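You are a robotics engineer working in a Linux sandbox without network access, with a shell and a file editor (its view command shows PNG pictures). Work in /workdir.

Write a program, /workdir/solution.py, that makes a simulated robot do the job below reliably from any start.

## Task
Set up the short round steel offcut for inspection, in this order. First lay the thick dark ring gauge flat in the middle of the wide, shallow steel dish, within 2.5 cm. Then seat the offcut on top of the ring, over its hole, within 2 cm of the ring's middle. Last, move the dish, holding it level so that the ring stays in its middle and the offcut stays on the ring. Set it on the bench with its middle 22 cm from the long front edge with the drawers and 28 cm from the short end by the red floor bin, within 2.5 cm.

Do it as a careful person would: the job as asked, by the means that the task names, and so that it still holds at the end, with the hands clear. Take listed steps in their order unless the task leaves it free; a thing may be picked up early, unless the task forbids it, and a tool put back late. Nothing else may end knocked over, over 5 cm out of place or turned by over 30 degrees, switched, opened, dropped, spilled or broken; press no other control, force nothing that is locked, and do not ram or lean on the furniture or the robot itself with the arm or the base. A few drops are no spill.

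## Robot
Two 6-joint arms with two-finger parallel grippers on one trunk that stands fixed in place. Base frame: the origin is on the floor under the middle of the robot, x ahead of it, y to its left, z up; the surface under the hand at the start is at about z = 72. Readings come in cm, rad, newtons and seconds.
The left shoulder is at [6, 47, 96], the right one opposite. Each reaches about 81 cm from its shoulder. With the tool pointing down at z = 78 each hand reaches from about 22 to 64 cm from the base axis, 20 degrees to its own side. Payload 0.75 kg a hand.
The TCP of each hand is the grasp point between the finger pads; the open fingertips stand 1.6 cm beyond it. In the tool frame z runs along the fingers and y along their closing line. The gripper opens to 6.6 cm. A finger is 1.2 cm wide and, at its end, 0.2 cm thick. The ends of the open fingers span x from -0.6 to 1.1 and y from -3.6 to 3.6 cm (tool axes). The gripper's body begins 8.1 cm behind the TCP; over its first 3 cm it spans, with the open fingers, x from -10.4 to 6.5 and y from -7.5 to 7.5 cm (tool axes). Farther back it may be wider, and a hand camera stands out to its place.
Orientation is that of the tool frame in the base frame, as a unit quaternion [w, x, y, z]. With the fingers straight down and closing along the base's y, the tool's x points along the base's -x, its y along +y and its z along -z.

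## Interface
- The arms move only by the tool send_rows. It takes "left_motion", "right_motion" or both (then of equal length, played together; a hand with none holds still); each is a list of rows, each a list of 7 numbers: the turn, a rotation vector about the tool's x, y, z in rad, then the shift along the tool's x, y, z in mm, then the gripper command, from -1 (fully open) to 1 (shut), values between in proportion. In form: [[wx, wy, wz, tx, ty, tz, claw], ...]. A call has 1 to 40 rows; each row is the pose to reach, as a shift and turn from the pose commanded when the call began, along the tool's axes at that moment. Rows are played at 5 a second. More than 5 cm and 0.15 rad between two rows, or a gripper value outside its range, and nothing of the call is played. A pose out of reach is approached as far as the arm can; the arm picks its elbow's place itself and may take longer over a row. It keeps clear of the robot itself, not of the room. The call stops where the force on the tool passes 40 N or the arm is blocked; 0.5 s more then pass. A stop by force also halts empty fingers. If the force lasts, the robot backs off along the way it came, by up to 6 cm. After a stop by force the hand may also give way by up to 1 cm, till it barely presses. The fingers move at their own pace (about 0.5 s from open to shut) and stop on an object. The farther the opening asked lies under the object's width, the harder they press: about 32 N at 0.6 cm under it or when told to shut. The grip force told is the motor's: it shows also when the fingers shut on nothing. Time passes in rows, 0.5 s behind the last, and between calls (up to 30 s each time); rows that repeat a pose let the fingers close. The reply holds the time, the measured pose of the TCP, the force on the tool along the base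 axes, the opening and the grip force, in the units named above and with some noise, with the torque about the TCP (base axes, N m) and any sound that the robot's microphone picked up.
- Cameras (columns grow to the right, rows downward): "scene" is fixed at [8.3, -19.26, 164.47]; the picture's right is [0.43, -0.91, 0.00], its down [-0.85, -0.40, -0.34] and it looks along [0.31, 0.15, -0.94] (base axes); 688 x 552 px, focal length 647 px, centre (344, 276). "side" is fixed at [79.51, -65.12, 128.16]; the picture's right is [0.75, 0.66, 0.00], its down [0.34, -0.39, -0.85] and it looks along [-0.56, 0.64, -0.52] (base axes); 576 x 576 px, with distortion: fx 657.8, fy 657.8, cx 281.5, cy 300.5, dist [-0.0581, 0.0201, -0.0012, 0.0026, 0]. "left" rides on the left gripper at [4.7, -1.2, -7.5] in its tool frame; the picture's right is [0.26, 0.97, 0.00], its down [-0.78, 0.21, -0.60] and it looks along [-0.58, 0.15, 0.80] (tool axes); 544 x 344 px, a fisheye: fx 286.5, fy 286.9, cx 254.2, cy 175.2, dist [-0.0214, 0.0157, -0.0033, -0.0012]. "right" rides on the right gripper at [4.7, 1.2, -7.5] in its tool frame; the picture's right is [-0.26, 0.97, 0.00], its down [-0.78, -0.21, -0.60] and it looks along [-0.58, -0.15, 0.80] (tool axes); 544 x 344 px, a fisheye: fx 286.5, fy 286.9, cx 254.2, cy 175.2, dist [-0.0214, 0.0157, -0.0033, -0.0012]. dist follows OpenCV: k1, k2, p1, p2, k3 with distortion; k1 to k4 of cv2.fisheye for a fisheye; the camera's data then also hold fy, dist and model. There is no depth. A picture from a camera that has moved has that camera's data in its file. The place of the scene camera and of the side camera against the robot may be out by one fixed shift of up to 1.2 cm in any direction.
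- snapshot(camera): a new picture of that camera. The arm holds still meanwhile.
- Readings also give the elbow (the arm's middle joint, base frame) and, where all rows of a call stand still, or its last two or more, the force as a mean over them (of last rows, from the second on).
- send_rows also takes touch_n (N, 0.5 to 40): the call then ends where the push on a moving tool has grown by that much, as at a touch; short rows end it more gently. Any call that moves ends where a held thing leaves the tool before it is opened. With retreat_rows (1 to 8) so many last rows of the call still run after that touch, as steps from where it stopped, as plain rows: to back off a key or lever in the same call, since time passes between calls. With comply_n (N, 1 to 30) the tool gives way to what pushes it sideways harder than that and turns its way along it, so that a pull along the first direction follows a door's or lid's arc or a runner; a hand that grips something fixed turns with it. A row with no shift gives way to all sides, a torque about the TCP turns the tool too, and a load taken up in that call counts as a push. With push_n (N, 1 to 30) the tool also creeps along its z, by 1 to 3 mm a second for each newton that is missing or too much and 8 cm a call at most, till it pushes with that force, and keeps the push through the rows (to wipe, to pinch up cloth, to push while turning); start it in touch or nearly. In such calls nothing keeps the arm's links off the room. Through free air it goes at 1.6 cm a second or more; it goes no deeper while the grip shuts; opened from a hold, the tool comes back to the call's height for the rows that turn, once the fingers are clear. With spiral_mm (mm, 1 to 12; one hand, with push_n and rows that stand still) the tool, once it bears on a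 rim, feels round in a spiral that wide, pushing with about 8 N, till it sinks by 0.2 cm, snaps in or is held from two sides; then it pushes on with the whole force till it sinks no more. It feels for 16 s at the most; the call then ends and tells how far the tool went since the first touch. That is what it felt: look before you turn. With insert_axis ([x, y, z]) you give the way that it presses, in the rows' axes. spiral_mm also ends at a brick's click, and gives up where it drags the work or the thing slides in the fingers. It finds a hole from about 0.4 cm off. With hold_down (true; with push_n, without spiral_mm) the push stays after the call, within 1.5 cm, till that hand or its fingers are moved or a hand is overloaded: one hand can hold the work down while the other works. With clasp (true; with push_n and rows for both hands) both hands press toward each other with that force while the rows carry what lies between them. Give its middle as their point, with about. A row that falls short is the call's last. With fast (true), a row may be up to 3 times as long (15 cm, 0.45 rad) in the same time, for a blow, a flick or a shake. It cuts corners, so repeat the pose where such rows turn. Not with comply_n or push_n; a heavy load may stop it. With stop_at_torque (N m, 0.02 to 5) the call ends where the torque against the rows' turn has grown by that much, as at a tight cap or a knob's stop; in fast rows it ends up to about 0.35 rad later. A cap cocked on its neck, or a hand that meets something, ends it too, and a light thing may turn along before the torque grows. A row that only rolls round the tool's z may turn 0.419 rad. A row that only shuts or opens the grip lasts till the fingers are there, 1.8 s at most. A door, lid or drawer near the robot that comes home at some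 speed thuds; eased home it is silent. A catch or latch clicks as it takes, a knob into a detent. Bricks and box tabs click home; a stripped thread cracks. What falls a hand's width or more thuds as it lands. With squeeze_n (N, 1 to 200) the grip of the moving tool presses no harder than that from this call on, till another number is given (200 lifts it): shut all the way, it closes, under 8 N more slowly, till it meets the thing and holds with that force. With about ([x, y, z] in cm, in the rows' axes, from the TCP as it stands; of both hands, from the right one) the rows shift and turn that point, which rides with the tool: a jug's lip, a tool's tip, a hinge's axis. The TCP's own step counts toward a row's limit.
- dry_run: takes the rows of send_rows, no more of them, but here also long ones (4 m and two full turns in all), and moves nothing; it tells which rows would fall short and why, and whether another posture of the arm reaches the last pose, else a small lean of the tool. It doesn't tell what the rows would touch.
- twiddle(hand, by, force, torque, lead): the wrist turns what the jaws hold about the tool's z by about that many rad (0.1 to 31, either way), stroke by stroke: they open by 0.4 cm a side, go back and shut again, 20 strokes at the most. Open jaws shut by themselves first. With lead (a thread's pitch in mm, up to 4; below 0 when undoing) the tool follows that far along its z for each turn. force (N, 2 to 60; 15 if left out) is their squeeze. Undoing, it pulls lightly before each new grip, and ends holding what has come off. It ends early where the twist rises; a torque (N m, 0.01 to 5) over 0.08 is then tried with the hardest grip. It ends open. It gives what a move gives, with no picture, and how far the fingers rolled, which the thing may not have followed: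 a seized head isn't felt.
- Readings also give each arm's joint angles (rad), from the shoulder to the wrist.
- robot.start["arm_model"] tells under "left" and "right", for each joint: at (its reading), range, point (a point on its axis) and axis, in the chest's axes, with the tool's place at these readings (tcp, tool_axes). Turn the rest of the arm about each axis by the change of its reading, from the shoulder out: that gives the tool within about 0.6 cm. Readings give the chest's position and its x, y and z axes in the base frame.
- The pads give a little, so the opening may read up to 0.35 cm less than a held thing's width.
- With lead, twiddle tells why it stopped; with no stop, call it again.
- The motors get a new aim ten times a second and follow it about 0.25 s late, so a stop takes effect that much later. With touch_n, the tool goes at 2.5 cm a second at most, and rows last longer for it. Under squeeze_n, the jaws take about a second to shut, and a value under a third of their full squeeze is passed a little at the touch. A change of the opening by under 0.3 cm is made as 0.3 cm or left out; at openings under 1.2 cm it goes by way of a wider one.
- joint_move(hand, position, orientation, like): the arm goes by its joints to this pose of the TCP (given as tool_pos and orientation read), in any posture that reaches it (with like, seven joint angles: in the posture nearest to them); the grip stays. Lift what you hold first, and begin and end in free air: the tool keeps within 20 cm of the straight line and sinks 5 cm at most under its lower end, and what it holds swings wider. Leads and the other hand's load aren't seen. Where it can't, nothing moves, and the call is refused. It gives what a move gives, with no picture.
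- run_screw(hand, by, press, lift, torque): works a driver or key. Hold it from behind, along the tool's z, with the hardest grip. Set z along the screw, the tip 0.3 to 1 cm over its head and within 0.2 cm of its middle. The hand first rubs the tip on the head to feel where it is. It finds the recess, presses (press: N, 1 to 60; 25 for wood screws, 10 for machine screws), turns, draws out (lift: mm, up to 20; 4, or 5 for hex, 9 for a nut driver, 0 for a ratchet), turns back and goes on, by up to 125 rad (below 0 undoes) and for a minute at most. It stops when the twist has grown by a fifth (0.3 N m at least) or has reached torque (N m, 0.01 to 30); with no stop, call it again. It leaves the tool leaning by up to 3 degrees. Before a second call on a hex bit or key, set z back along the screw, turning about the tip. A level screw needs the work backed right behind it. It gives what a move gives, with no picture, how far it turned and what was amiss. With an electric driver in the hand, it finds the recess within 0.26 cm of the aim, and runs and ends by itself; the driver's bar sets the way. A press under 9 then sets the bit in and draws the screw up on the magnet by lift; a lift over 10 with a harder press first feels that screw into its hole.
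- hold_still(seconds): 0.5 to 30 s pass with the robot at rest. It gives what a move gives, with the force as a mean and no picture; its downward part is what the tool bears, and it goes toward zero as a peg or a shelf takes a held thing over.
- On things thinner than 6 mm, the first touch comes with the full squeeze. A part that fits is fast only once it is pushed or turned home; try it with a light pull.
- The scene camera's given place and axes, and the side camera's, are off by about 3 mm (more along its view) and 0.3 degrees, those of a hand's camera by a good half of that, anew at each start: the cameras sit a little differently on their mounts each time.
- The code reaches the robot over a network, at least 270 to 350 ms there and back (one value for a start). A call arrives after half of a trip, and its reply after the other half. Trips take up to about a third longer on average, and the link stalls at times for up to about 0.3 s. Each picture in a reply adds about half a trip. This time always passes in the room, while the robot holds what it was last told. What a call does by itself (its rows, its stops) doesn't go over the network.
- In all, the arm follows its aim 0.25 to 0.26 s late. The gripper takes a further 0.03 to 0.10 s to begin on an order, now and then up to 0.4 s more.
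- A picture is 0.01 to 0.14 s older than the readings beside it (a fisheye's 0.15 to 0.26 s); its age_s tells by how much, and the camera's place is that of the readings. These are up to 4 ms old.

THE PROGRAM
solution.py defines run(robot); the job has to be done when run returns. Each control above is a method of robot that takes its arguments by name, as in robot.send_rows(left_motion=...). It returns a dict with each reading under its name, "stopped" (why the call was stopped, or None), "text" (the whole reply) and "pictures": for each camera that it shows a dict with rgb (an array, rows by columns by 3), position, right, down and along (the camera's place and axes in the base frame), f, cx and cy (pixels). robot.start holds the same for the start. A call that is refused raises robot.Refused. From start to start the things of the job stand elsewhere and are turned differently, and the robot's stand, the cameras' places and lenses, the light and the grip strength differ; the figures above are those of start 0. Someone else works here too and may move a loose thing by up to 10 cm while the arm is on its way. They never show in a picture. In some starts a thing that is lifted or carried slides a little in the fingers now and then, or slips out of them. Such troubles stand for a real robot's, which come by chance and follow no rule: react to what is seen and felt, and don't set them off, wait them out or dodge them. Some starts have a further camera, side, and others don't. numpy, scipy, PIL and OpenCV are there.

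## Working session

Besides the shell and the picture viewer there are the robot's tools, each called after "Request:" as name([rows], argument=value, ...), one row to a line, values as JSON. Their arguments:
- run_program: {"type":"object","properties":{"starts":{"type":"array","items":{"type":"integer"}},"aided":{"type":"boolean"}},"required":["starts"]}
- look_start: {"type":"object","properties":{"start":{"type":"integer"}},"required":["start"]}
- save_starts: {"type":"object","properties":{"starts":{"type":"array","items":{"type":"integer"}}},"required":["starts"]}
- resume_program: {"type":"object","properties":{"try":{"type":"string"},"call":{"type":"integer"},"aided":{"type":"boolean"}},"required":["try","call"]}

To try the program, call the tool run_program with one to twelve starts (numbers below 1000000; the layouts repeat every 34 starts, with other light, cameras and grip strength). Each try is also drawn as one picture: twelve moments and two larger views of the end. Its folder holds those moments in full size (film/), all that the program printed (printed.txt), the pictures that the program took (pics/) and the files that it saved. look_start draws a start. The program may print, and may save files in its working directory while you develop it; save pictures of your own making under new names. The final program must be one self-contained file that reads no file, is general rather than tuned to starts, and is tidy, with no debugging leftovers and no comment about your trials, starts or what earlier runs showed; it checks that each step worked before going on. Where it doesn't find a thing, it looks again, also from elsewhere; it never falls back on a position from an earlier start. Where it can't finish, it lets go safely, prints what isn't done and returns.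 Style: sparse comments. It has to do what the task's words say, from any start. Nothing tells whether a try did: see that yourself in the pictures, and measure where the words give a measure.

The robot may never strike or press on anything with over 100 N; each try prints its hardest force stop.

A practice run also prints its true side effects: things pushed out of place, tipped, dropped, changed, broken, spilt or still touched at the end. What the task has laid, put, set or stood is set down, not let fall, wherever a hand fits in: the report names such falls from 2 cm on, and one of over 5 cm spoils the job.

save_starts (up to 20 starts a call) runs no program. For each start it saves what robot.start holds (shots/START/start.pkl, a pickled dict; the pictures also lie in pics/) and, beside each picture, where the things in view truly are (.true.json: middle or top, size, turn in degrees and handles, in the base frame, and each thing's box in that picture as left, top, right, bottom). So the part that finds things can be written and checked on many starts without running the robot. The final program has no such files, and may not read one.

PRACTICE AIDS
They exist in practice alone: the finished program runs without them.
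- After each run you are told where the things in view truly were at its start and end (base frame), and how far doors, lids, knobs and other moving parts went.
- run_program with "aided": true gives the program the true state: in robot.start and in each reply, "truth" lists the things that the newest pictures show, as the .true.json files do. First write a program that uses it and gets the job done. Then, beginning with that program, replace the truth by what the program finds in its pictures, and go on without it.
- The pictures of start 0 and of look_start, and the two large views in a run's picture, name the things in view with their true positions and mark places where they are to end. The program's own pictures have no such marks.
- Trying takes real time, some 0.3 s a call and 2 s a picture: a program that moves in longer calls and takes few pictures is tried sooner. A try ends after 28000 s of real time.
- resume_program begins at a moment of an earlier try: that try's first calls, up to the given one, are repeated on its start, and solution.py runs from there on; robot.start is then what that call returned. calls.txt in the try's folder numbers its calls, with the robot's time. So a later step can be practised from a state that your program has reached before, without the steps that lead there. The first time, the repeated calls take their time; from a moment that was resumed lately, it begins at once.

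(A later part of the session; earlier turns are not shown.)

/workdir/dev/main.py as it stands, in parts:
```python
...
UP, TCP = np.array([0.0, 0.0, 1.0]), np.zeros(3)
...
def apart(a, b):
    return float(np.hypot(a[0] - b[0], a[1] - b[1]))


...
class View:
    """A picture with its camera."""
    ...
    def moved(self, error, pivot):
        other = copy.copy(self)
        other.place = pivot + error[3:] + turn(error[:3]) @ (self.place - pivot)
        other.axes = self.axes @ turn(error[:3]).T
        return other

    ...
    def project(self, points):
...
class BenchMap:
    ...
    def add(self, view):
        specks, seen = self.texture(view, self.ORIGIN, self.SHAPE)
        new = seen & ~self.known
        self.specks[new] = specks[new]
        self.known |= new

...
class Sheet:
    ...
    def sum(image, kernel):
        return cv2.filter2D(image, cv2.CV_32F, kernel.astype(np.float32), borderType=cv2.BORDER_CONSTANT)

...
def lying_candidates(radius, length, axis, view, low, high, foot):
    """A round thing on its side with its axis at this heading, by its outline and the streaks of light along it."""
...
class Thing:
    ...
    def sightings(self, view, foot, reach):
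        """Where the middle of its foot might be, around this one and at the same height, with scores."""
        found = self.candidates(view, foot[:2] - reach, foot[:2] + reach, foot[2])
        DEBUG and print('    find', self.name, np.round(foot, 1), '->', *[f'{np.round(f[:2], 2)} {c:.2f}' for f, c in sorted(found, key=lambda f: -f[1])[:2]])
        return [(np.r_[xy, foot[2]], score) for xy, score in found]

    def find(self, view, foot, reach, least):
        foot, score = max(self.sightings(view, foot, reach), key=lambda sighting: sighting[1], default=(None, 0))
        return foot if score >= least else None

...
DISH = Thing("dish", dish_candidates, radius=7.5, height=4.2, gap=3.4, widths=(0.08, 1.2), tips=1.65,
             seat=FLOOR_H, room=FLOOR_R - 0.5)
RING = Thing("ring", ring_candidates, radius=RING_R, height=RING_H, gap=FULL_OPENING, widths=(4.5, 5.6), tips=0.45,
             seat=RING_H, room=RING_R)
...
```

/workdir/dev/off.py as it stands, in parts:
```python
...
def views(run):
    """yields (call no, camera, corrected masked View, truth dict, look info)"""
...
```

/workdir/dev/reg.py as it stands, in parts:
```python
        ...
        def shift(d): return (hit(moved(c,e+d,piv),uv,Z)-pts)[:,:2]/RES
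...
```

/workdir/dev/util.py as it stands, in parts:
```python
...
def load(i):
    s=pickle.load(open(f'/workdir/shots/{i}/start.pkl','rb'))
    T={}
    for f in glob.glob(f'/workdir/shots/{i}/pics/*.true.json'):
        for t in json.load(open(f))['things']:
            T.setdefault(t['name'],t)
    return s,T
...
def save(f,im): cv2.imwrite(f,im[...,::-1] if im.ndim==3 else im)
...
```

Request:
run_program(starts=[50,82,46,17,41,56], aided=true)

```text
start 50: the program ran to its end; ended at 520 s after 250 calls; force stops 0; side effects: ring gauge doesn't lie flat; picture: runs/032_start50/film.png
truly, at the start (base frame, cm): thread ring gauge middle [24.5, -12.4, 73.2], turned -177.0 degrees; steel parts dish middle [40.0, -38.2, 74.1], turned -36.0 degrees; steel offcut middle [29.3, -5.1, 72.7], turned 84.0 degrees; steel bench top top [54.0, -65.0, 72.0], turned 180.0 degrees; outfeed switch middle [66.6, -39.0, 79.7], turned to 0.0 degrees (shut 0.0, open 60.0); green start button middle [66.6, -46.0, 79.1], slid to -0.0 (shut 0.0, open 0.4); infeed switch middle [66.6, -32.0, 79.7], turned to 0.0 degrees (shut 0.0, open 60.0); black stop button middle [66.6, -52.5, 79.1], slid to -0.0 (shut 0.0, open 0.4); bolt middle [46.9, -7.0, 72.9], turned 180.0 degrees; blue reset button middle [66.6, -59.0, 79.1], slid to -0.0 (shut 0.0, open 0.4); work lamp switch middle [76.5, -39.0, 79.7], turned to 60.0 degrees (shut 0.0, open 60.0); red emergency stop middle [68.0, -66.3, 80.9], slid to 0.0 (shut 0.0, open 0.6); white jog dies button middle [76.5, -46.0, 79.1], slid to -0.0 (shut 0.0, open 0.4); coolant pump switch middle [76.5, -32.0, 79.7], turned to 60.0 degrees (shut 0.0, open 60.0); grey jog pusher button middle [76.5, -52.5, 79.1],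 slid to -0.0 (shut 0.0, open 0.4)
truly, at the end (base frame, cm): thread ring gauge middle [38.5, -28.4, 74.7], turned -163.0 degrees; steel parts dish middle [40.1, -36.6, 74.1], turned -34.0 degrees; steel offcut middle [29.3, -5.1, 72.7], turned 84.0 degrees; steel bench top top [54.0, -65.0, 72.0], turned 180.0 degrees; red emergency stop middle [68.0, -66.3, 80.9], slid to 0.0 (shut 0.0, open 0.6); black stop button middle [66.6, -52.5, 79.1], slid to -0.0 (shut 0.0, open 0.4); green start button middle [66.6, -46.0, 79.1], slid to -0.0 (shut 0.0, open 0.4); outfeed switch middle [66.6, -39.0, 79.7], turned to 0.0 degrees (shut 0.0, open 60.0)
truly, parts that move: outfeed switch turns from 0 (shut) to 60 (open) degrees: 0 at the start, 0 to 0 on the way, 0 at the end; green start button slides from 0 (shut) to 4 (open) mm: -0 at the start, -0 to -0 on the way, -0 at the end; infeed switch turns from 0 (shut) to 60 (open) degrees: 0 at the start, 0 to 0 on the way, 0 at the end; black stop button slides from 0 (shut) to 4 (open) mm: -0 at the start, -0 to -0 on the way, -0 at the end; blue reset button slides from 0 (shut) to 4 (open) mm: -0 at the start, -0 to -0 on the way, -0 at the end; work lamp switch turns from 0 (shut) to 60 (open) degrees: 60 at the start, 60 to 60 on the way, 60 at the end; red emergency stop slides from 0 (shut) to 6 (open) mm: 0 at the start, 0 to 0 on the way, 0 at the end; white jog dies button slides from 0 (shut) to 4 (open) mm: -0 at the start, -0 to -0 on the way, -0 at the end
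drop 8.4  -> dist 11.8 z 74.5 tilt 90
moved [37.5, -18.0, 73.2] 0
drop 6.3 moving -> dist 9.5 z 74.5 tilt 90
Setback: the fingers missed the ring.
Setback: the fingers missed the ring.
Setback: the fingers missed the ring.
Setback: the fingers missed the ring.
Setback: the fingers missed the ring.
Setback: the fingers missed the ring.
Setback: the fingers missed the ring.
Setback: the fingers missed the ring.
Setback: the fingers missed the ring.
Setback: the fingers missed the ring.
Setback: the fingers missed the ring.
Setback: the fingers missed the ring.
Not done: lay.
RESULT ring 8.4 offcut 25.1 tilt 0 goal 43.6 most dish tilt 0

start 82: the program ran to its end; ended at 138 s after 67 calls; force stops 0; side effects: ring gauge doesn't lie flat; thread ring gauge was let fall 2 cm into its place; picture: runs/032_start82/film.png
truly, at the start (base frame, cm): thread ring gauge middle [28.9, -9.6, 73.2], turned -55.0 degrees; steel parts dish middle [33.5, -35.0, 74.1], turned 86.0 degrees; steel offcut middle [23.4, 0.0, 72.7], turned 105.0 degrees; bolt middle [45.0, -2.0, 72.9], turned 180.0 degrees; left bench drawer middle [37.5, -10.0, 60.3], slid to 0.0 (shut 0.0, open 38.0); outfeed switch middle [66.6, -34.0, 79.7], turned to 0.0 degrees (shut 0.0, open 60.0); infeed switch middle [66.6, -27.0, 79.7], turned to 0.0 degrees (shut 0.0, open 60.0); green start button middle [66.6, -41.0, 79.1], slid to -0.0 (shut 0.0, open 0.4); black stop button middle [66.6, -47.5, 79.1], slid to -0.0 (shut 0.0, open 0.4); blue reset button middle [66.6, -54.0, 79.1], slid to -0.0 (shut 0.0, open 0.4)
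truly, at the end (base frame, cm): thread ring gauge middle [31.1, -25.5, 74.8], turned -101.0 degrees; steel parts dish middle [33.5, -35.0, 74.1], turned 86.0 degrees; steel offcut middle [23.4, 0.0, 72.7], turned 105.0 degrees; steel bench top top [54.0, -60.0, 72.0], turned 180.0 degrees; red emergency stop middle [68.0, -61.3, 80.9], slid to 0.0 (shut 0.0, open 0.6); black stop button middle [66.6, -47.5, 79.1], slid to -0.0 (shut 0.0, open 0.4)
truly, parts that move: left bench drawer slides from 0 (shut) to 380 (open) mm: 0 at the start, 0 to 0 on the way, 0 at the end; outfeed switch turns from 0 (shut) to 60 (open) degrees: 0 at the start, 0 to 0 on the way, 0 at the end; infeed switch turns from 0 (shut) to 60 (open) degrees: 0 at the start, 0 to 0 on the way, 0 at the end; green start button slides from 0 (shut) to 4 (open) mm: -0 at the start, -0 to -0 on the way, -0 at the end; black stop button slides from 0 (shut) to 4 (open) mm: -0 at the start, -0 to -0 on the way, -0 at the end; blue reset button slides from 0 (shut) to 4 (open) mm: -0 at the start, -0 to -0 on the way, -0 at the end; yellow zero button slides from 0 (shut) to 4 (open) mm: -0 at the start, -0 to -0 on the way, -0 at the end; work lamp switch turns from 0 (shut) to 60 (open) degrees: 60 at the start, 60 to 60 on the way, 60 at the end
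drop 8.1 moving -> dist 9.8 z 74.8 tilt 59
Setback: the ring can't be found.
Not done: lay.
RESULT ring 9.8 offcut 26.6 tilt 0 goal 47.6 most dish tilt 0

start 46: the program ran to its end; ended at 632 s after 325 calls; force stops 0; side effects: thread ring gauge was let fall 3 cm into its place; picture: runs/032_start46/film.png
truly, at the start (base frame, cm): thread ring gauge middle [35.2, -30.2, 73.2], turned -90.0 degrees; steel parts dish middle [42.8, -44.7, 74.1], turned -61.0 degrees; steel offcut middle [40.2, -24.7, 72.7], turned 23.0 degrees; steel bench top top [49.0, -65.0, 72.0], turned -180.0 degrees; bolt middle [49.0, -22.2, 72.9], turned 180.0 degrees; outfeed switch middle [61.6, -39.0, 79.7], turned to 0.0 degrees (shut 0.0, open 60.0); infeed switch middle [61.6, -32.0, 79.7], turned to 0.0 degrees (shut 0.0, open 60.0); green start button middle [61.6, -46.0, 79.1], slid to -0.0 (shut 0.0, open 0.4); black stop button middle [61.6, -52.5, 79.1], slid to -0.0 (shut 0.0, open 0.4); bronze drive nut middle [65.0, -7.0, 74.0], turned -160.0 degrees; blue reset button middle [61.6, -59.0, 79.1], slid to -0.0 (shut 0.0, open 0.4); bronze drive nut middle [66.0, 2.0, 74.0], turned -140.0 degrees; bronze drive nut middle [66.0, -15.0, 74.0], turned 180.0 degrees
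truly, at the end (base frame, cm): thread ring gauge middle [40.1, -34.4, 73.2], turned -153.0 degrees; steel parts dish middle [42.8, -44.5, 74.1], turned -58.0 degrees; steel offcut middle [40.2, -24.7, 72.7], turned 23.0 degrees; steel bench top top [49.0, -65.0, 72.0], turned -180.0 degrees; blue reset button middle [61.6, -59.0, 79.1], slid to -0.0 (shut 0.0, open 0.4); red emergency stop middle [63.0, -66.3, 80.9], slid to 0.0 (shut 0.0, open 0.6); black stop button middle [61.6, -52.5, 79.1], slid to -0.0 (shut 0.0, open 0.4); green start button middle [61.6, -46.0, 79.1], slid to -0.0 (shut 0.0, open 0.4); outfeed switch middle [61.6, -39.0, 79.7], turned to 0.0 degrees (shut 0.0, open 60.0); yellow zero button middle [71.5, -59.0, 79.1], slid to -0.0 (shut 0.0, open 0.4); white jog dies button middle [71.5, -46.0, 79.1], slid to -0.0 (shut 0.0, open 0.4); infeed switch middle [61.6, -32.0, 79.7], turned to 0.0 degrees (shut 0.0, open 60.0)
truly, parts that move: outfeed switch turns from 0 (shut) to 60 (open) degrees: 0 at the start, 0 to 0 on the way, 0 at the end; infeed switch turns from 0 (shut) to 60 (open) degrees: 0 at the start, 0 to 0 on the way, 0 at the end; green start button slides from 0 (shut) to 4 (open) mm: -0 at the start, -0 to -0 on the way, -0 at the end; black stop button slides from 0 (shut) to 4 (open) mm: -0 at the start, -0 to -0 on the way, -0 at the end; blue reset button slides from 0 (shut) to 4 (open) mm: -0 at the start, -0 to -0 on the way, -0 at the end; red emergency stop slides from 0 (shut) to 6 (open) mm: 0 at the start, 0 to 0 on the way, 0 at the end; yellow zero button slides from 0 (shut) to 4 (open) mm: -0 at the start, -0 to -0 on the way, -0 at the end; grey jog pusher button slides from 0 (shut) to 4 (open) mm: -0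 at the start, -0 to -0 on the way, -0 at the end
Setback: the ring is not where it was.
drop 7.1 moving -> dist 11.4 z 74.5 tilt 90
moved [32.4, -18.9, 73.2] 0
drop 7.5  -> dist 13.5 z 73.2 tilt 180
Setback: the right arm stopped in row 11 (right hand): the held thing left the tool; the commanded pose is now the measured one.
drop 5.6  -> dist 4.9 z 76.0 tilt 136
Setback: the ring is not where it was.
Setback: the fingers missed the ring.
Setback: the fingers missed the ring.
Setback: the fingers missed the ring.
Setback: the fingers missed the ring.
Setback: the fingers missed the ring.
Setback: the fingers missed the ring.
Setback: the fingers missed the ring.
Setback: the ring is not where it was.
Setback: the fingers missed the ring.
Setback: the fingers missed the ring.
drop 8.5 moving -> dist 10.4 z 73.2 tilt 180
drop 8.0 moving -> dist 10.5 z 73.2 tilt 180
moved [40.1, -34.4, 73.2] 180
Done.
RESULT ring 10.5 offcut 9.7 tilt 0 goal 51.9 most dish tilt 0

start 17: the program ran to its end; ended at 223 s after 114 calls; force stops 0; side effects: thread ring gauge was let fall 3 cm into its place; picture: runs/032_start17/film.png
truly, at the start (base frame, cm): thread ring gauge middle [44.5, -8.3, 73.2], turned -12.0 degrees; steel parts dish middle [56.2, -25.1, 74.1], turned 103.0 degrees; steel offcut middle [29.7, -12.7, 72.7], turned -42.0 degrees; steel bench top top [59.0, -65.0, 72.0], turned 180.0 degrees; infeed switch middle [71.6, -32.0, 79.7], turned to 0.0 degrees (shut 0.0, open 60.0); outfeed switch middle [71.6, -39.0, 79.7], turned to 0.0 degrees (shut 0.0, open 60.0); green start button middle [71.6, -46.0, 79.1], slid to -0.0 (shut 0.0, open 0.4); black stop button middle [71.6, -52.5, 79.1], slid to -0.0 (shut 0.0, open 0.4); bolt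 middle [59.0, 2.3, 72.9], turned 180.0 degrees; left bench drawer middle [42.5, -15.0, 60.3], slid to 0.0 (shut 0.0, open 38.0); blue reset button middle [71.6, -59.0, 79.1], slid to -0.0 (shut 0.0, open 0.4); coolant pump switch middle [81.5, -32.0, 79.7], turned to 60.0 degrees (shut 0.0, open 60.0); work lamp switch middle [81.5, -39.0, 79.7], turned to 60.0 degrees (shut 0.0, open 60.0); white jog dies button middle [81.5, -46.0, 79.1], slid to -0.0 (shut 0.0, open 0.4); bronze drive nut middle [76.0, -15.0, 74.0], turned 180.0 degrees
truly, at the end (base frame, cm): thread ring gauge middle [54.3, -22.2, 74.6], turned 29.0 degrees; steel parts dish middle [56.2, -25.1, 74.1], turned 103.0 degrees; steel offcut middle [29.7, -12.7, 72.7], turned -42.0 degrees; steel bench top top [59.0, -65.0, 72.0], turned 180.0 degrees; blue reset button middle [71.6, -59.0, 79.1], slid to -0.0 (shut 0.0, open 0.4); red emergency stop middle [73.0, -66.3, 80.9], slid to 0.0 (shut 0.0, open 0.6); black stop button middle [71.6, -52.5, 79.1], slid to -0.0 (shut 0.0, open 0.4); green start button middle [71.6, -46.0, 79.1], slid to -0.0 (shut 0.0, open 0.4); outfeed switch middle [71.6, -39.0, 79.7], turned to 0.0 degrees (shut 0.0, open 60.0)
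truly, parts that move: infeed switch turns from 0 (shut) to 60 (open) degrees: 0 at the start, 0 to 0 on the way, 0 at the end; outfeed switch turns from 0 (shut) to 60 (open) degrees: 0 at the start, 0 to 0 on the way, 0 at the end; green start button slides from 0 (shut) to 4 (open) mm: -0 at the start, -0 to -0 on the way, -0 at the end; black stop button slides from 0 (shut) to 4 (open) mm: -0 at the start, -0 to -0 on the way, -0 at the end; left bench drawer slides from 0 (shut) to 380 (open) mm: 0 at the start, 0 to 0 on the way, 0 at the end; blue reset button slides from 0 (shut) to 4 (open) mm: -0 at the start, -0 to -0 on the way, -0 at the end; coolant pump switch turns from 0 (shut) to 60 (open) degrees: 60 at the start, 60 to 60 on the way, 60 at the end; work lamp switch turns from 0 (shut) to 60 (open) degrees: 60 at the start, 60 to 60 on the way, 60 at the end
drop 7.6 moving -> dist 10.1 z 73.2 tilt 0
drop 7.2  -> dist 14.8 z 73.2 tilt 180
drop 8.0  -> dist 12.9 z 73.2 tilt 0
drop 8.1 moving -> dist 10.5 z 73.2 tilt 0
drop 5.0  -> dist 3.5 z 74.6 tilt 0
moved [54.3, -22.2, 74.6] 0
Done.
RESULT ring 3.5 offcut 26.4 tilt 0 goal 33.7 most dish tilt 0

start 41: the program ran to its end; ended at 497 s after 259 calls; force stops 0; side effects: thread ring gauge was let fall 3 cm into its place; picture: runs/032_start41/film.png
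truly, at the start (base frame, cm): thread ring gauge middle [37.7, -13.9, 73.2], turned -179.0 degrees; steel parts dish middle [29.8, -31.5, 74.1], turned 163.0 degrees; steel offcut middle [30.2, -16.8, 72.7], turned -12.0 degrees; bolt middle [49.0, -9.8, 72.9], turned 180.0 degrees; bronze drive nut middle [65.0, -2.0, 74.0], turned -160.0 degrees; outfeed switch middle [61.6, -34.0, 79.7], turned to 0.0 degrees (shut 0.0, open 60.0); green start button middle [61.6, -41.0, 79.1], slid to -0.0 (shut 0.0, open 0.4); infeed switch middle [61.6, -27.0, 79.7], turned to 0.0 degrees (shut 0.0, open 60.0); bronze drive nut middle [66.0, 7.0, 74.0], turned -140.0 degrees; bronze drive nut middle [66.0, -10.0, 74.0], turned 180.0 degrees; black stop button middle [61.6, -47.5, 79.1], slid to -0.0 (shut 0.0, open 0.4); blue reset button middle [61.6, -54.0, 79.1], slid to -0.0 (shut 0.0, open 0.4)
truly, at the end (base frame, cm): thread ring gauge middle [23.7, -30.2, 74.6], turned 90.0 degrees; steel parts dish middle [27.0, -29.6, 74.1], turned 168.0 degrees; steel offcut middle [29.3, -11.0, 72.7], turned -23.0 degrees; steel bench top top [49.0, -60.0, 72.0], turned -180.0 degrees; red emergency stop middle [63.0, -61.3, 80.9], slid to 0.0 (shut 0.0, open 0.6); black stop button middle [61.6, -47.5, 79.1], slid to -0.0 (shut 0.0, open 0.4); green start button middle [61.6, -41.0, 79.1], slid to -0.0 (shut 0.0, open 0.4); outfeed switch middle [61.6, -34.0, 79.7], turned to 0.0 degrees (shut 0.0, open 60.0); grey jog pusher button middle [71.5, -47.5, 79.1], slid to -0.0 (shut 0.0, open 0.4); gauge jaw middle [73.0, -76.0, 76.1], slid to 0.0 (shut 0.0, open 10.0); white jog dies button middle [71.5, -41.0, 79.1], slid to -0.0 (shut 0.0, open 0.4)
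truly, parts that move: outfeed switch turns from 0 (shut) to 60 (open) degrees: 0 at the start, 0 to 0 on the way, 0 at the end; green start button slides from 0 (shut) to 4 (open) mm: -0 at the start, -0 to -0 on the way, -0 at the end; infeed switch turns from 0 (shut) to 60 (open) degrees: 0 at the start, 0 to 0 on the way, 0 at the end; black stop button slides from 0 (shut) to 4 (open) mm: -0 at the start, -0 to -0 on the way, -0 at the end; blue reset button slides from 0 (shut) to 4 (open) mm: -0 at the start, -0 to -0 on the way, -0 at the end; red emergency stop slides from 0 (shut) to 6 (open) mm: 0 at the start, 0 to 0 on the way, 0 at the end; yellow zero button slides from 0 (shut) to 4 (open) mm: -0 at the start, -0 to -0 on the way, -0 at the end; grey jog pusher button slides from 0 (shut) to 4 (open) mm: -0 at the start, -0 to -0 on the way, -0 at the end
drop 6.9 moving -> dist 9.9 z 74.5 tilt 90
Setback: the right arm stopped in row 3 (right hand): the held thing left the tool; the commanded pose is now the measured one.
moved [33.2, -6.2, 73.2] 0
Setback: the ring is not where it was.
drop 7.5  -> dist 14.5 z 73.2 tilt 180
drop 5.0  -> dist 3.4 z 74.6 tilt 180
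Setback: the right arm stopped in row 3 (right hand): the held thing left the tool; the commanded pose is now the measured one.
drop 6.3 moving -> dist 4.6 z 75.9 tilt 145
Setback: the ring is not where it was.
Setback: the fingers missed the ring.
Setback: the right arm stopped in row 7 (right hand): the held thing left the tool; the commanded pose is now the measured one.
Setback: the right arm stopped in row 8 (right hand): the held thing left the tool; the commanded pose is now the measured one.
Setback: the right arm stopped in row 9 (right hand): the held thing left the tool; the commanded pose is now the measured one.
drop 6.7  -> dist 3.4 z 74.6 tilt 180
moved [23.7, -30.2, 74.6] 180
Done.
RESULT ring 3.4 offcut 20.0 tilt 0 goal 42.6 most dish tilt 0

start 56: the program ran to its end; ended at 402 s after 199 calls; force stops 0; side effects: ring gauge doesn't lie flat; thread ring gauge was let fall 4 cm into its place; picture: runs/032_start56/film.png
truly, at the start (base frame, cm): thread ring gauge middle [55.1, -18.8, 73.2], turned 109.0 degrees; steel parts dish middle [44.6, -33.8, 74.1], turned -104.0 degrees; steel offcut middle [45.8, -18.8, 72.7], turned 133.0 degrees; bolt middle [59.0, -8.2, 72.9], turned 180.0 degrees; infeed switch middle [71.6, -27.0, 79.7], turned to 0.0 degrees (shut 0.0, open 60.0); left bench drawer middle [42.5, -10.0, 60.3], slid to 0.0 (shut 0.0, open 38.0); outfeed switch middle [71.6, -34.0, 79.7], turned to 0.0 degrees (shut 0.0, open 60.0); green start button middle [71.6, -41.0, 79.1], slid to -0.0 (shut 0.0, open 0.4); black stop button middle [71.6, -47.5, 79.1], slid to -0.0 (shut 0.0, open 0.4)
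truly, at the end (base frame, cm): thread ring gauge middle [41.8, -24.4, 74.7], turned 176.0 degrees; steel parts dish middle [44.6, -33.8, 74.1], turned -104.0 degrees; steel offcut middle [45.8, -18.8, 72.7], turned 133.0 degrees; steel bench top top [59.0, -60.0, 72.0], turned -180.0 degrees; red emergency stop middle [73.0, -61.3, 80.9], slid to 0.0 (shut 0.0, open 0.6); black stop button middle [71.6, -47.5, 79.1], slid to -0.0 (shut 0.0, open 0.4); green start button middle [71.6, -41.0, 79.1], slid to -0.0 (shut 0.0, open 0.4)
truly, parts that move: infeed switch turns from 0 (shut) to 60 (open) degrees: 0 at the start, 0 to 0 on the way, 0 at the end; left bench drawer slides from 0 (shut) to 380 (open) mm: 0 at the start, 0 to 0 on the way, 0 at the end; outfeed switch turns from 0 (shut) to 60 (open) degrees: 0 at the start, 0 to 0 on the way, 0 at the end; green start button slides from 0 (shut) to 4 (open) mm: -0 at the start, -0 to -0 on the way, -0 at the end; black stop button slides from 0 (shut) to 4 (open) mm: -0 at the start, -0 to -0 on the way, -0 at the end; red emergency stop slides from 0 (shut) to 6 (open) mm: 0 at the start, 0 to 0 on the way, 0 at the end; blue reset button slides from 0 (shut) to 4 (open) mm: -0 at the start, -0 to -0 on the way, -0 at the end; coolant pump switch turns from 0 (shut) to 60 (open) degrees: 60 at the start, 60 to 60 on the way, 60 at the end
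Setback: the ring is not where it was.
drop 6.6  -> dist 3.6 z 75.9 tilt 90
moved [40.2, -14.8, 73.2] 0
drop 5.0  -> dist 3.4 z 74.6 tilt 0
drop 6.2  -> dist 4.0 z 75.9 tilt 90
moved [39.9, -15.7, 73.2] 0
drop 8.1 moving -> dist 9.8 z 74.7 tilt 52
Setback: the ring can't be found.
Not done: lay.
RESULT ring 9.8 offcut 6.9 tilt 0 goal 45.8 most dish tilt 0
```

```bash
cd /workdir/dev; grep -v "reg \|news\|find" ../runs/032_start50/dbg.txt | sed -n '/drop 6.3/,/missed/p' | cut -c1-170 | head -30
cat > edgedata.py <<'E'
import sys,off,numpy as np,main as M,pickle,glob,cv2
from PIL import Image
out=[]
for d in sorted(sum([glob.glob('/workdir/runs/'+p) for p in sys.argv[1:]],[])):
    run=d.split('/')[-1]; T={t['name'].split()[-1]:t for t in off.log(run)[0][2]['truth']}; shift=None; seen={}
    for n,cam,v,t,info in off.views(run):
        T.update(t); g=T['gauge']; c=np.array(g['centre']); di=np.array(T['dish']['centre'])
        if cam=='scene' and shift is None: shift=M.DISH.find(v,np.r_[di[:2],72],3,0.3); shift=None if shift is None else shift[:2]-di[:2]
        if not 15<g['tilt']<165 or shift is None: continue
        if cam!='scene' and (info['opening']<5.8 or v.place[2]<88 or M.apart(v.place,c)>12): continue
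        key=(cam=='scene',tuple(np.round(c/1.5)))
        seen[key]=seen.get(key,0)+1
        if seen[key]>1: continue
        out.append(dict(run=run,n=n,cam=cam,view=v,c=c+np.r_[shift,0],dish=np.r_[di[:2]+shift,72],tilt=g['tilt'],yaw=g['yaw']))
pickle.dump(out,open('/tmp/edge.pkl','wb')); ims=[]
for r in out:
    if r['cam']!='scene': continue
    v,c=r['view'],r['c']; px=v.project(c); h=7*v.lens['f']/np.linalg.norm(c-v.place); g=np.linspace(-h,h,200)
    im=cv2.remap(v.rgb,(px[0]+g[None]+0*g[:,None]).astype('f4'),(px[1]+g[:,None]+0*g[None]).astype('f4'),cv2.INTER_CUBIC).clip(0,255).astype('u1')
    cv2.putText(im,'%s:%d t%d d%.1f'%(r['run'][9:],r['n'],r['tilt'],M.apart(c,r['dish'])),(2,12),0,0.45,(255,255,0),1); ims.append(im)
while len(ims)%6: ims.append(0*ims[0])
Image.fromarray(np.vstack([np.hstack(ims[i:i+6]) for i in range(0,len(ims),6)])).save('m1.png'); print(len(out))
E
python3 edgedata.py '031_start80' '032_*'
```

```text
drop 6.3 moving -> dist 9.5 z 74.5 tilt 90
  [74 right] 
  go right [ 39.9 -35.2  87. ] [15.  0.  0.] miss [-0.27 -0.09 -0.01] [ 0.1  0.2 -0. ]
  go right [ 36. -61.  96.] [-25.   0.   0.] miss [ 0.11  0.26 -0.17] [ 0.  -0.5  1.1]
  [77 scene] 
 survey {'dish': [40.7, -38.3, 72.0], 'ring': [39.6, -28.9, 72.0], 'offcut': [29.9, -5.6, 72.0]}
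route right lying [ 40. -29.  72.] [ 42.  -16.   72.6] [[15, 0, 0], [45, 0, -38]] 0.8
  go right [ 39.6 -28.9  87. ] [15.  0.  0.] miss [ 0.19 -0.34 -0.21] [-0.1  0.1 -1. ]
  [79 right] 
  go right [ 39.6 -28.9  72. ] [15.  0.  0.] miss [-0.09  0.28  0.02] [0.3 0.1 0.3]
  go right [ 39.6 -28.9  72. ] [15.  0.  0.] miss [-0.09 -0.42 -0.1 ] [-0.1 -0.4 -0.4]
  [82 right] 
  go right [ 39.6 -28.9  72. ] [15.  0.  0.] miss [0.01 0.21 0.03] [0.  0.  0.4]
  go right [ 39.6 -28.9  72. ] [15.  0.  0.] miss [ 0.13  0.03 -0.04] [ 0.3  0.2 -0.1]
  [85 right] 
  off [ 0.11  0.02 -0.04]
  gripped ring 3.32
  go right [ 39.6 -29.   81. ] [15.  0. -0.] miss [-0.11 -0.06 -0.14] [-0.2 -0.3 -0.2]
  [89 right] {'gauge': ([38.8, -28.7, 74.6], 95), 'dish': ([40.1, -37.2, 74.1], 0)}
Setback: the fingers missed the ring.
24
```

View /workdir/dev/m1.png

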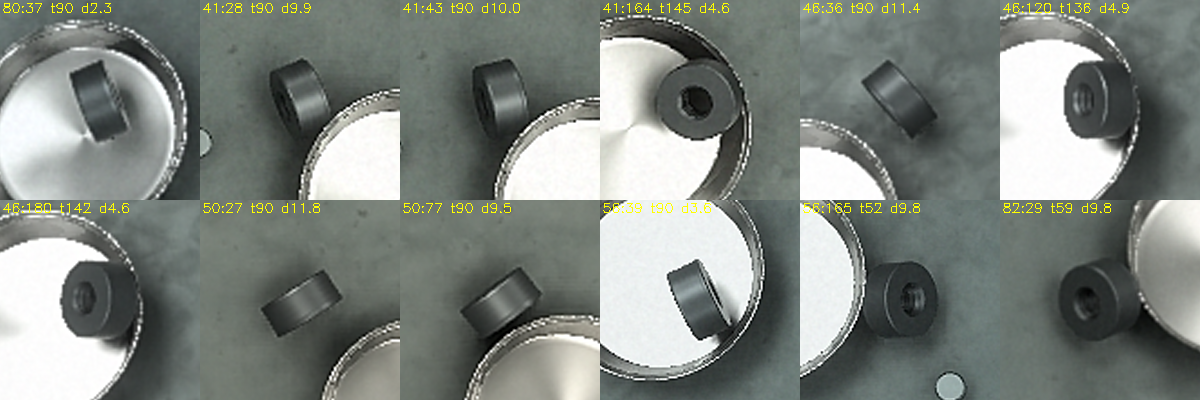

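```bash
cd /workdir/dev; cat > tiltdata.py <<'E'
import sys,off,numpy as np,main as M,pickle,glob,cv2
out=[]
for d in sorted(sum([glob.glob('/workdir/runs/'+p) for p in sys.argv[1:]],[])):
    run=d.split('/')[-1]; L=off.log(run); T={t['name'].split()[-1]:t for t in L[0][2]['truth']}; seen=set(); n=0; first=True
    for name,kw,o in L:
        if name in('start','look','follow'): continue
        n+=1
        T.update({t['name'].split()[-1]:t for t in o.get('truth',[])})
        if name!='snapshot' or kw['camera']!='scene': continue
        g=T['gauge']; c=np.array(g['centre']); di=np.array(T['dish']['centre'])
        key=tuple(np.round(np.r_[c,di]/1.0))
        tilted=15<g['tilt']<165
        if key in seen or (not tilted and not first and not 1.8<M.apart(c,di)<17): continue
        seen.add(key); first=False; v=M.View(o['pictures']['scene'])
        dish=M.DISH.find(v,np.r_[di[:2],72],3,0.3)
        if dish is None: print('no dish',run,n); continue
        out.append(dict(run=run,n=n,pic=o['pictures']['scene'],c=c+np.r_[dish[:2]-di[:2],0],dish=dish,tilt=g['tilt'],yaw=g['yaw']))
pickle.dump(out,open('/tmp/tilt.pkl','wb')); print(len(out),sum(15<r['tilt']<165 for r in out))
E
python3 tiltdata.py '030_*' '031_*' '032_*'
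cat > tilteval.py <<'E'
import pickle,numpy as np,main as M,time
from multiprocessing import Pool
D=pickle.load(open('/tmp/tilt.pkl','rb')); UP=M.UP
def one(r):
    v=M.View(r['pic']); dish=r['dish']; t0=time.time(); E,L=[],[]
    for h in M.HEADING_STEP*np.arange(24):
        way=np.array([np.cos(h),np.sin(h),0])
        if h<3.1:
            for foot,reach in ((72,14),(73.45,5.5)):
                for xy,s in M.lying_candidates(M.RING_R,M.RING_H,h,v,dish[:2]-reach,dish[:2]+reach,foot):
                    d=M.apart(xy,dish)
                    if (d>8 if foot==72 else d<5.5): E.append((round(s,2),round(np.degrees(h)),round(M.apart(xy,r['c']),1),round(d,1)))
        for out,z,tilts in ((9.8,74.7,(45,55,65)),(-4.75,76,(35,45))):
            for t in tilts:
                c=np.r_[(dish+out*way)[:2],z]
                lv=v.moved(np.r_[np.radians(t)*np.cross(way,UP),0,0,0],c)
                for f,s in M.RING.sightings(lv,c-1.2*UP,0.8): L.append((round(float(s),2),round(np.degrees(h)),round(M.apart(c,r['c']),1),out,t))
    E.sort(reverse=True); L.sort(reverse=True)
    flat=max([s for k,z in ((M.RING,72),(M.BEDDED_RING,73.45)) for f,s in k.sightings(v,np.r_[r['c'][:2],z],2)],default=0)
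    return '%s:%d t%d ax%d d%.1f flat %.2f | edge %s far %s | lean %s  %.0fs'%(r['run'][2:3]+r['run'][9:],r['n'],r['tilt'],(r['yaw']+90)%180,M.apart(r['c'],dish),flat,E[:1],[e[0] for e in E if e[2]>1][:1],L[:1],time.time()-t0)
D.sort(key=lambda r:-abs(np.sin(np.radians(r['tilt']))).round(1))
with Pool(2) as p:
    for l in p.imap(one,D): print(l)
E
python3 tilteval.py
```

```text
61 16
180:37 t90 ax98 d2.3 flat 0.46 | edge [(0.67, 105, 0.2, 2.2)] far [0.58] | lean [(0.3, 345, 3.2, -4.75, 45)]  5s
241:28 t90 ax126 d9.9 flat 0.44 | edge [(0.58, 120, 0.1, 10.0)] far [0.32] | lean [(0.21, 180, 17.0, 9.8, 45)]  5s
241:43 t90 ax118 d10.0 flat 0.41 | edge [(0.64, 120, 0.4, 10.4)] far [0.32] | lean [(0.24, 180, 17.5, 9.8, 45)]  5s
246:36 t90 ax136 d11.4 flat 0.44 | edge [(0.76, 135, 0.1, 11.4)] far [0.61] | lean [(0.33, 135, 3.0, 9.8, 45)]  5s
250:27 t90 ax101 d11.8 flat 0.36 | edge [(0.71, 105, 0.3, 11.6)] far [0.55] | lean [(0.23, 165, 15.2, -4.75, 35)]  5s
250:77 t90 ax106 d9.5 flat 0.44 | edge [(0.8, 105, 0.2, 9.3)] far [0.46] | lean [(0.22, 105, 14.2, -4.75, 35)]  5s
250:92 t95 ax105 d8.6 flat 0.46 | edge [(0.62, 105, 0.2, 8.5)] far [0.55] | lean [(0.21, 105, 1.6, 9.8, 65)]  5s
250:136 t98 ax107 d8.5 flat 0.45 | edge [(0.65, 105, 0.1, 8.4)] far [0.51] | lean [(0.18, 105, 1.4, 9.8, 65)]  5s
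250:150 t99 ax107 d8.5 flat 0.48 | edge [(0.57, 105, 0.2, 8.3)] far [0.48] | lean [(0.21, 165, 11.4, -4.75, 35)]  5s
250:236 t99 ax108 d8.3 flat 0.49 | edge [(0.59, 105, 0.1, 8.4)] far [0.5] | lean [(0.22, 105, 13.0, -4.75, 35)]  5s
256:39 t90 ax140 d3.6 flat 0.31 | edge [(0.72, 135, 0.2, 3.5)] far [0.6] | lean [(0.21, 240, 1.9, -4.75, 45)]  5s
282:29 t59 ax169 d9.8 flat 0.50 | edge [(0.42, 105, 1.7, 11.5)] far [0.42] | lean [(0.58, 105, 0.1, 9.8, 55)]  5s
256:165 t52 ax86 d9.8 flat 0.49 | edge [(0.46, 60, 1.6, 11.4)] far [0.46] | lean [(0.53, 105, 0.3, 9.8, 55)]  5s
246:120 t136 ax177 d4.9 flat 0.54 | edge [(0.55, 45, 0.1, 4.9)] far [0.42] | lean [(0.55, 285, 0.4, -4.75, 45)]  5s
241:164 t145 ax171 d4.6 flat 0.70 | edge [(0.49, 15, 2.0, 2.6)] far [0.49] | lean [(0.77, 135, 0.6, -4.75, 35)]  5s
246:196 t145 ax175 d4.3 flat 0.62 | edge [(0.57, 15, 0.6, 4.3)] far [0.34] | lean [(0.84, 285, 0.8, -4.75, 35)]  5s
0200:3 t0 ax174 d32.2 flat 0.74 | edge [(0.32, 90, 34.5, 4.8)] far [0.32] | lean [(0.2, 210, 40.0, 9.8, 45)]  5s
0202:3 t0 ax61 d21.0 flat 0.78 | edge [(0.42, 60, 1.9, 19.7)] far [0.42] | lean [(0.21, 15, 25.3, -4.75, 45)]  5s
0204:3 t0 ax166 d41.5 flat 0.81 | edge [(0.35, 165, 43.5, 2.2)] far [0.35] | lean [(0.26, 90, 46.0, -4.75, 35)]  5s
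0209:3 t0 ax18 d15.4 flat 0.97 | edge [(0.36, 150, 1.3, 14.1)] far [0.36] | lean [(0.17, 135, 13.3, 9.8, 55)]  5s
0210:3 t0 ax29 d25.7 flat 0.94 | edge [(0.31, 90, 33.9, 10.3)] far [0.31] | lean [(0.24, 30, 26.0, 9.8, 45)]  5s
0210:76 t0 ax9 d15.7 flat 0.96 | edge [(0.34, 135, 0.5, 15.2)] far [0.33] | lean [(0.28, 345, 22.9, 9.8, 55)]  5s
0210:235 t0 ax6 d3.5 flat 0.79 | edge [(0.49, 15, 0.4, 3.8)] far [0.44] | lean [(0.36, 210, 1.6, -4.75, 35)]  5s
117:3 t0 ax78 d20.5 flat 0.80 | edge [(0.38, 0, 28.6, 10.6)] far [0.38] | lean [(0.2, 75, 16.0, 9.8, 55)]  5s
117:47 t0 ax61 d2.6 flat 0.66 | edge [(0.4, 150, 1.5, 1.6)] far [0.4] | lean [(0.27, 90, 2.2, -4.75, 45)]  5s
1210:3 t0 ax29 d25.7 flat 0.94 | edge [(0.31, 90, 33.9, 10.3)] far [0.31] | lean [(0.24, 30, 26.0, 9.8, 45)]  5s
1210:48 t0 ax168 d3.3 flat 0.74 | edge [(0.5, 90, 0.7, 3.4)] far [0.43] | lean [(0.49, 330, 1.6, -4.75, 35)]  5s
146:3 t0 ax0 d16.4 flat 0.96 | edge [(0.39, 45, 1.9, 15.0)] far [0.39] | lean [(0.28, 0, 22.6, 9.8, 55)]  5s
146:45 t0 ax151 d2.5 flat 0.84 | edge [(0.55, 30, 1.0, 1.6)] far [0.51] | lean [(0.3, 0, 11.4, 9.8, 55)]  5s
150:3 t0 ax93 d30.1 flat 0.85 | edge [(0.4, 60, 25.1, 5.4)] far [0.4] | lean [(0.24, 165, 33.7, -4.75, 35)]  5s
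150:43 t0 ax106 d3.0 flat 0.65 | edge [(0.51, 120, 0.6, 2.6)] far [0.39] | lean [(0.28, 225, 3.6, -4.75, 45)]  5s
152:3 t0 ax11 d36.8 flat 0.87 | edge [(0.49, 90, 44.7, 13.9)] far [0.49] | lean [(0.2, 345, 34.2, -4.75, 45)]  5s
152:45 t0 ax147 d2.4 flat 0.81 | edge [(0.54, 45, 0.6, 2.1)] far [0.51] | lean [(0.24, 0, 2.4, -4.75, 35)]  5s
171:3 t0 ax94 d23.9 flat 0.79 | edge [(0.37, 0, 30.8, 18.1)] far [0.37] | lean [(0.13, 150, 28.7, 9.8, 45)]  5s
171:115 t0 ax109 d14.5 flat 0.96 | edge [(0.48, 150, 1.7, 16.0)] far [0.48] | lean [(0.17, 30, 6.5, 9.8, 55)]  5s
171:130 t0 ax103 d13.5 flat 0.95 | edge [(0.54, 150, 1.6, 15.0)] far [0.54] | lean [(0.18, 30, 5.7, 9.8, 55)]  5s
180:3 t0 ax0 d16.4 flat 0.87 | edge [(0.58, 150, 0.8, 15.6)] far [0.41] | lean [(0.26, 345, 24.1, 9.8, 65)]  5s
182:3 t0 ax35 d25.8 flat 0.75 | edge [(0.38, 165, 28.0, 2.2)] far [0.38] | lean [(0.27, 75, 30.2, -4.75, 35)]  5s
182:56 t0 ax63 d3.1 flat 0.83 | edge [(0.51, 150, 1.5, 1.7)] far [0.51] | lean [(0.18, 285, 7.5, -4.75, 45)]  5s
217:3 t0 ax78 d20.5 flat 0.80 | edge [(0.38, 0, 28.6, 10.6)] far [0.38] | lean [(0.2, 75, 16.0, 9.8, 55)]  5s
217:28 t0 ax61 d10.1 flat 0.83 | edge [(0.46, 150, 0.4, 9.8)] far [0.39] | lean [(0.42, 120, 0.5, 9.8, 45)]  5s
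217:49 t180 ax111 d14.8 flat 0.89 | edge [(0.42, 150, 0.6, 14.3)] far [0.4] | lean [(0.25, 75, 11.0, 9.8, 55)]  5s
217:73 t0 ax147 d12.9 flat 0.88 | edge [(0.45, 120, 0.5, 12.3)] far [0.41] | lean [(0.22, 75, 9.0, 9.8, 45)]  5s
217:95 t0 ax179 d10.5 flat 0.89 | edge [(0.41, 135, 0.2, 10.3)] far [0.39] | lean [(0.41, 120, 0.7, 9.8, 45)]  5s
217:114 t0 ax119 d3.5 flat 0.74 | edge [(0.43, 135, 1.5, 4.0)] far [0.43] | lean [(0.44, 285, 1.8, -4.75, 35)]  5s
241:3 t0 ax91 d19.3 flat 0.74 | edge [(0.32, 135, 26.9, 8.5)] far [0.32] | lean [(0.24, 180, 25.0, 9.8, 45)]  5s
241:101 t180 ax44 d14.5 flat 0.91 | edge [(0.34, 30, 1.2, 13.6)] far [0.34] | lean [(0.19, 150, 13.6, 9.8, 45)]  5s
241:125 t180 ax25 d3.4 flat 0.86 | edge [(0.57, 75, 0.7, 4.1)] far [0.44] | lean [(0.36, 255, 1.4, -4.75, 35)]  5s
241:142 t180 ax20 d3.4 flat 0.83 | edge [(0.56, 120, 0.5, 3.7)] far [0.53] | lean [(0.3, 255, 1.4, -4.75, 35)]  5s
241:187 t180 ax166 d2.9 flat 0.54 | edge [(0.53, 105, 0.7, 2.2)] far [0.42] | lean [(0.27, 135, 2.4, -4.75, 35)]  5s
241:204 t180 ax170 d2.7 flat 0.68 | edge [(0.53, 150, 0.8, 2.2)] far [0.43] | lean [(0.24, 75, 2.3, -4.75, 45)]  5s
241:259 t180 ax0 d3.4 flat 0.70 | edge [(0.5, 135, 0.8, 3.8)] far [0.39] | lean [(0.4, 0, 1.6, -4.75, 35)]  5s
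246:3 t0 ax0 d16.4 flat 0.96 | edge [(0.39, 45, 1.9, 15.0)] far [0.39] | lean [(0.3, 0, 22.6, 9.8, 55)]  5s
246:83 t180 ax94 d13.5 flat 0.97 | edge [(0.58, 0, 0.7, 13.4)] far [0.37] | lean [(0.31, 0, 18.9, 9.8, 55)]  5s
246:98 t180 ax93 d13.6 flat 0.97 | edge [(0.6, 0, 0.7, 13.5)] far [0.53] | lean [(0.3, 0, 19.3, 9.8, 55)]  4s
246:281 t180 ax179 d3.4 flat 0.90 | edge [(0.57, 105, 0.6, 4.0)] far [0.49] | lean [(0.46, 300, 1.4, -4.75, 35)]  4s
246:304 t180 ax58 d10.4 flat 0.98 | edge [(0.63, 0, 0.7, 10.2)] far [0.57] | lean [(0.51, 105, 0.6, 9.8, 45)]  4s
250:3 t0 ax93 d30.1 flat 0.85 | edge [(0.4, 60, 25.1, 5.4)] far [0.4] | lean [(0.24, 165, 33.7, -4.75, 35)]  4s
256:3 t0 ax19 d18.3 flat 0.94 | edge [(0.33, 165, 2.0, 16.5)] far [0.33] | lean [(0.16, 255, 27.7, 9.8, 45)]  4s
256:91 t0 ax73 d3.4 flat 0.86 | edge [(0.5, 120, 0.9, 4.2)] far [0.47] | lean [(0.35, 285, 1.4, -4.75, 35)]  4s
282:3 t0 ax35 d25.8 flat 0.75 | edge [(0.38, 165, 28.0, 2.2)] far [0.38] | lean [(0.27, 75, 30.2, -4.75, 35)]  4s
```

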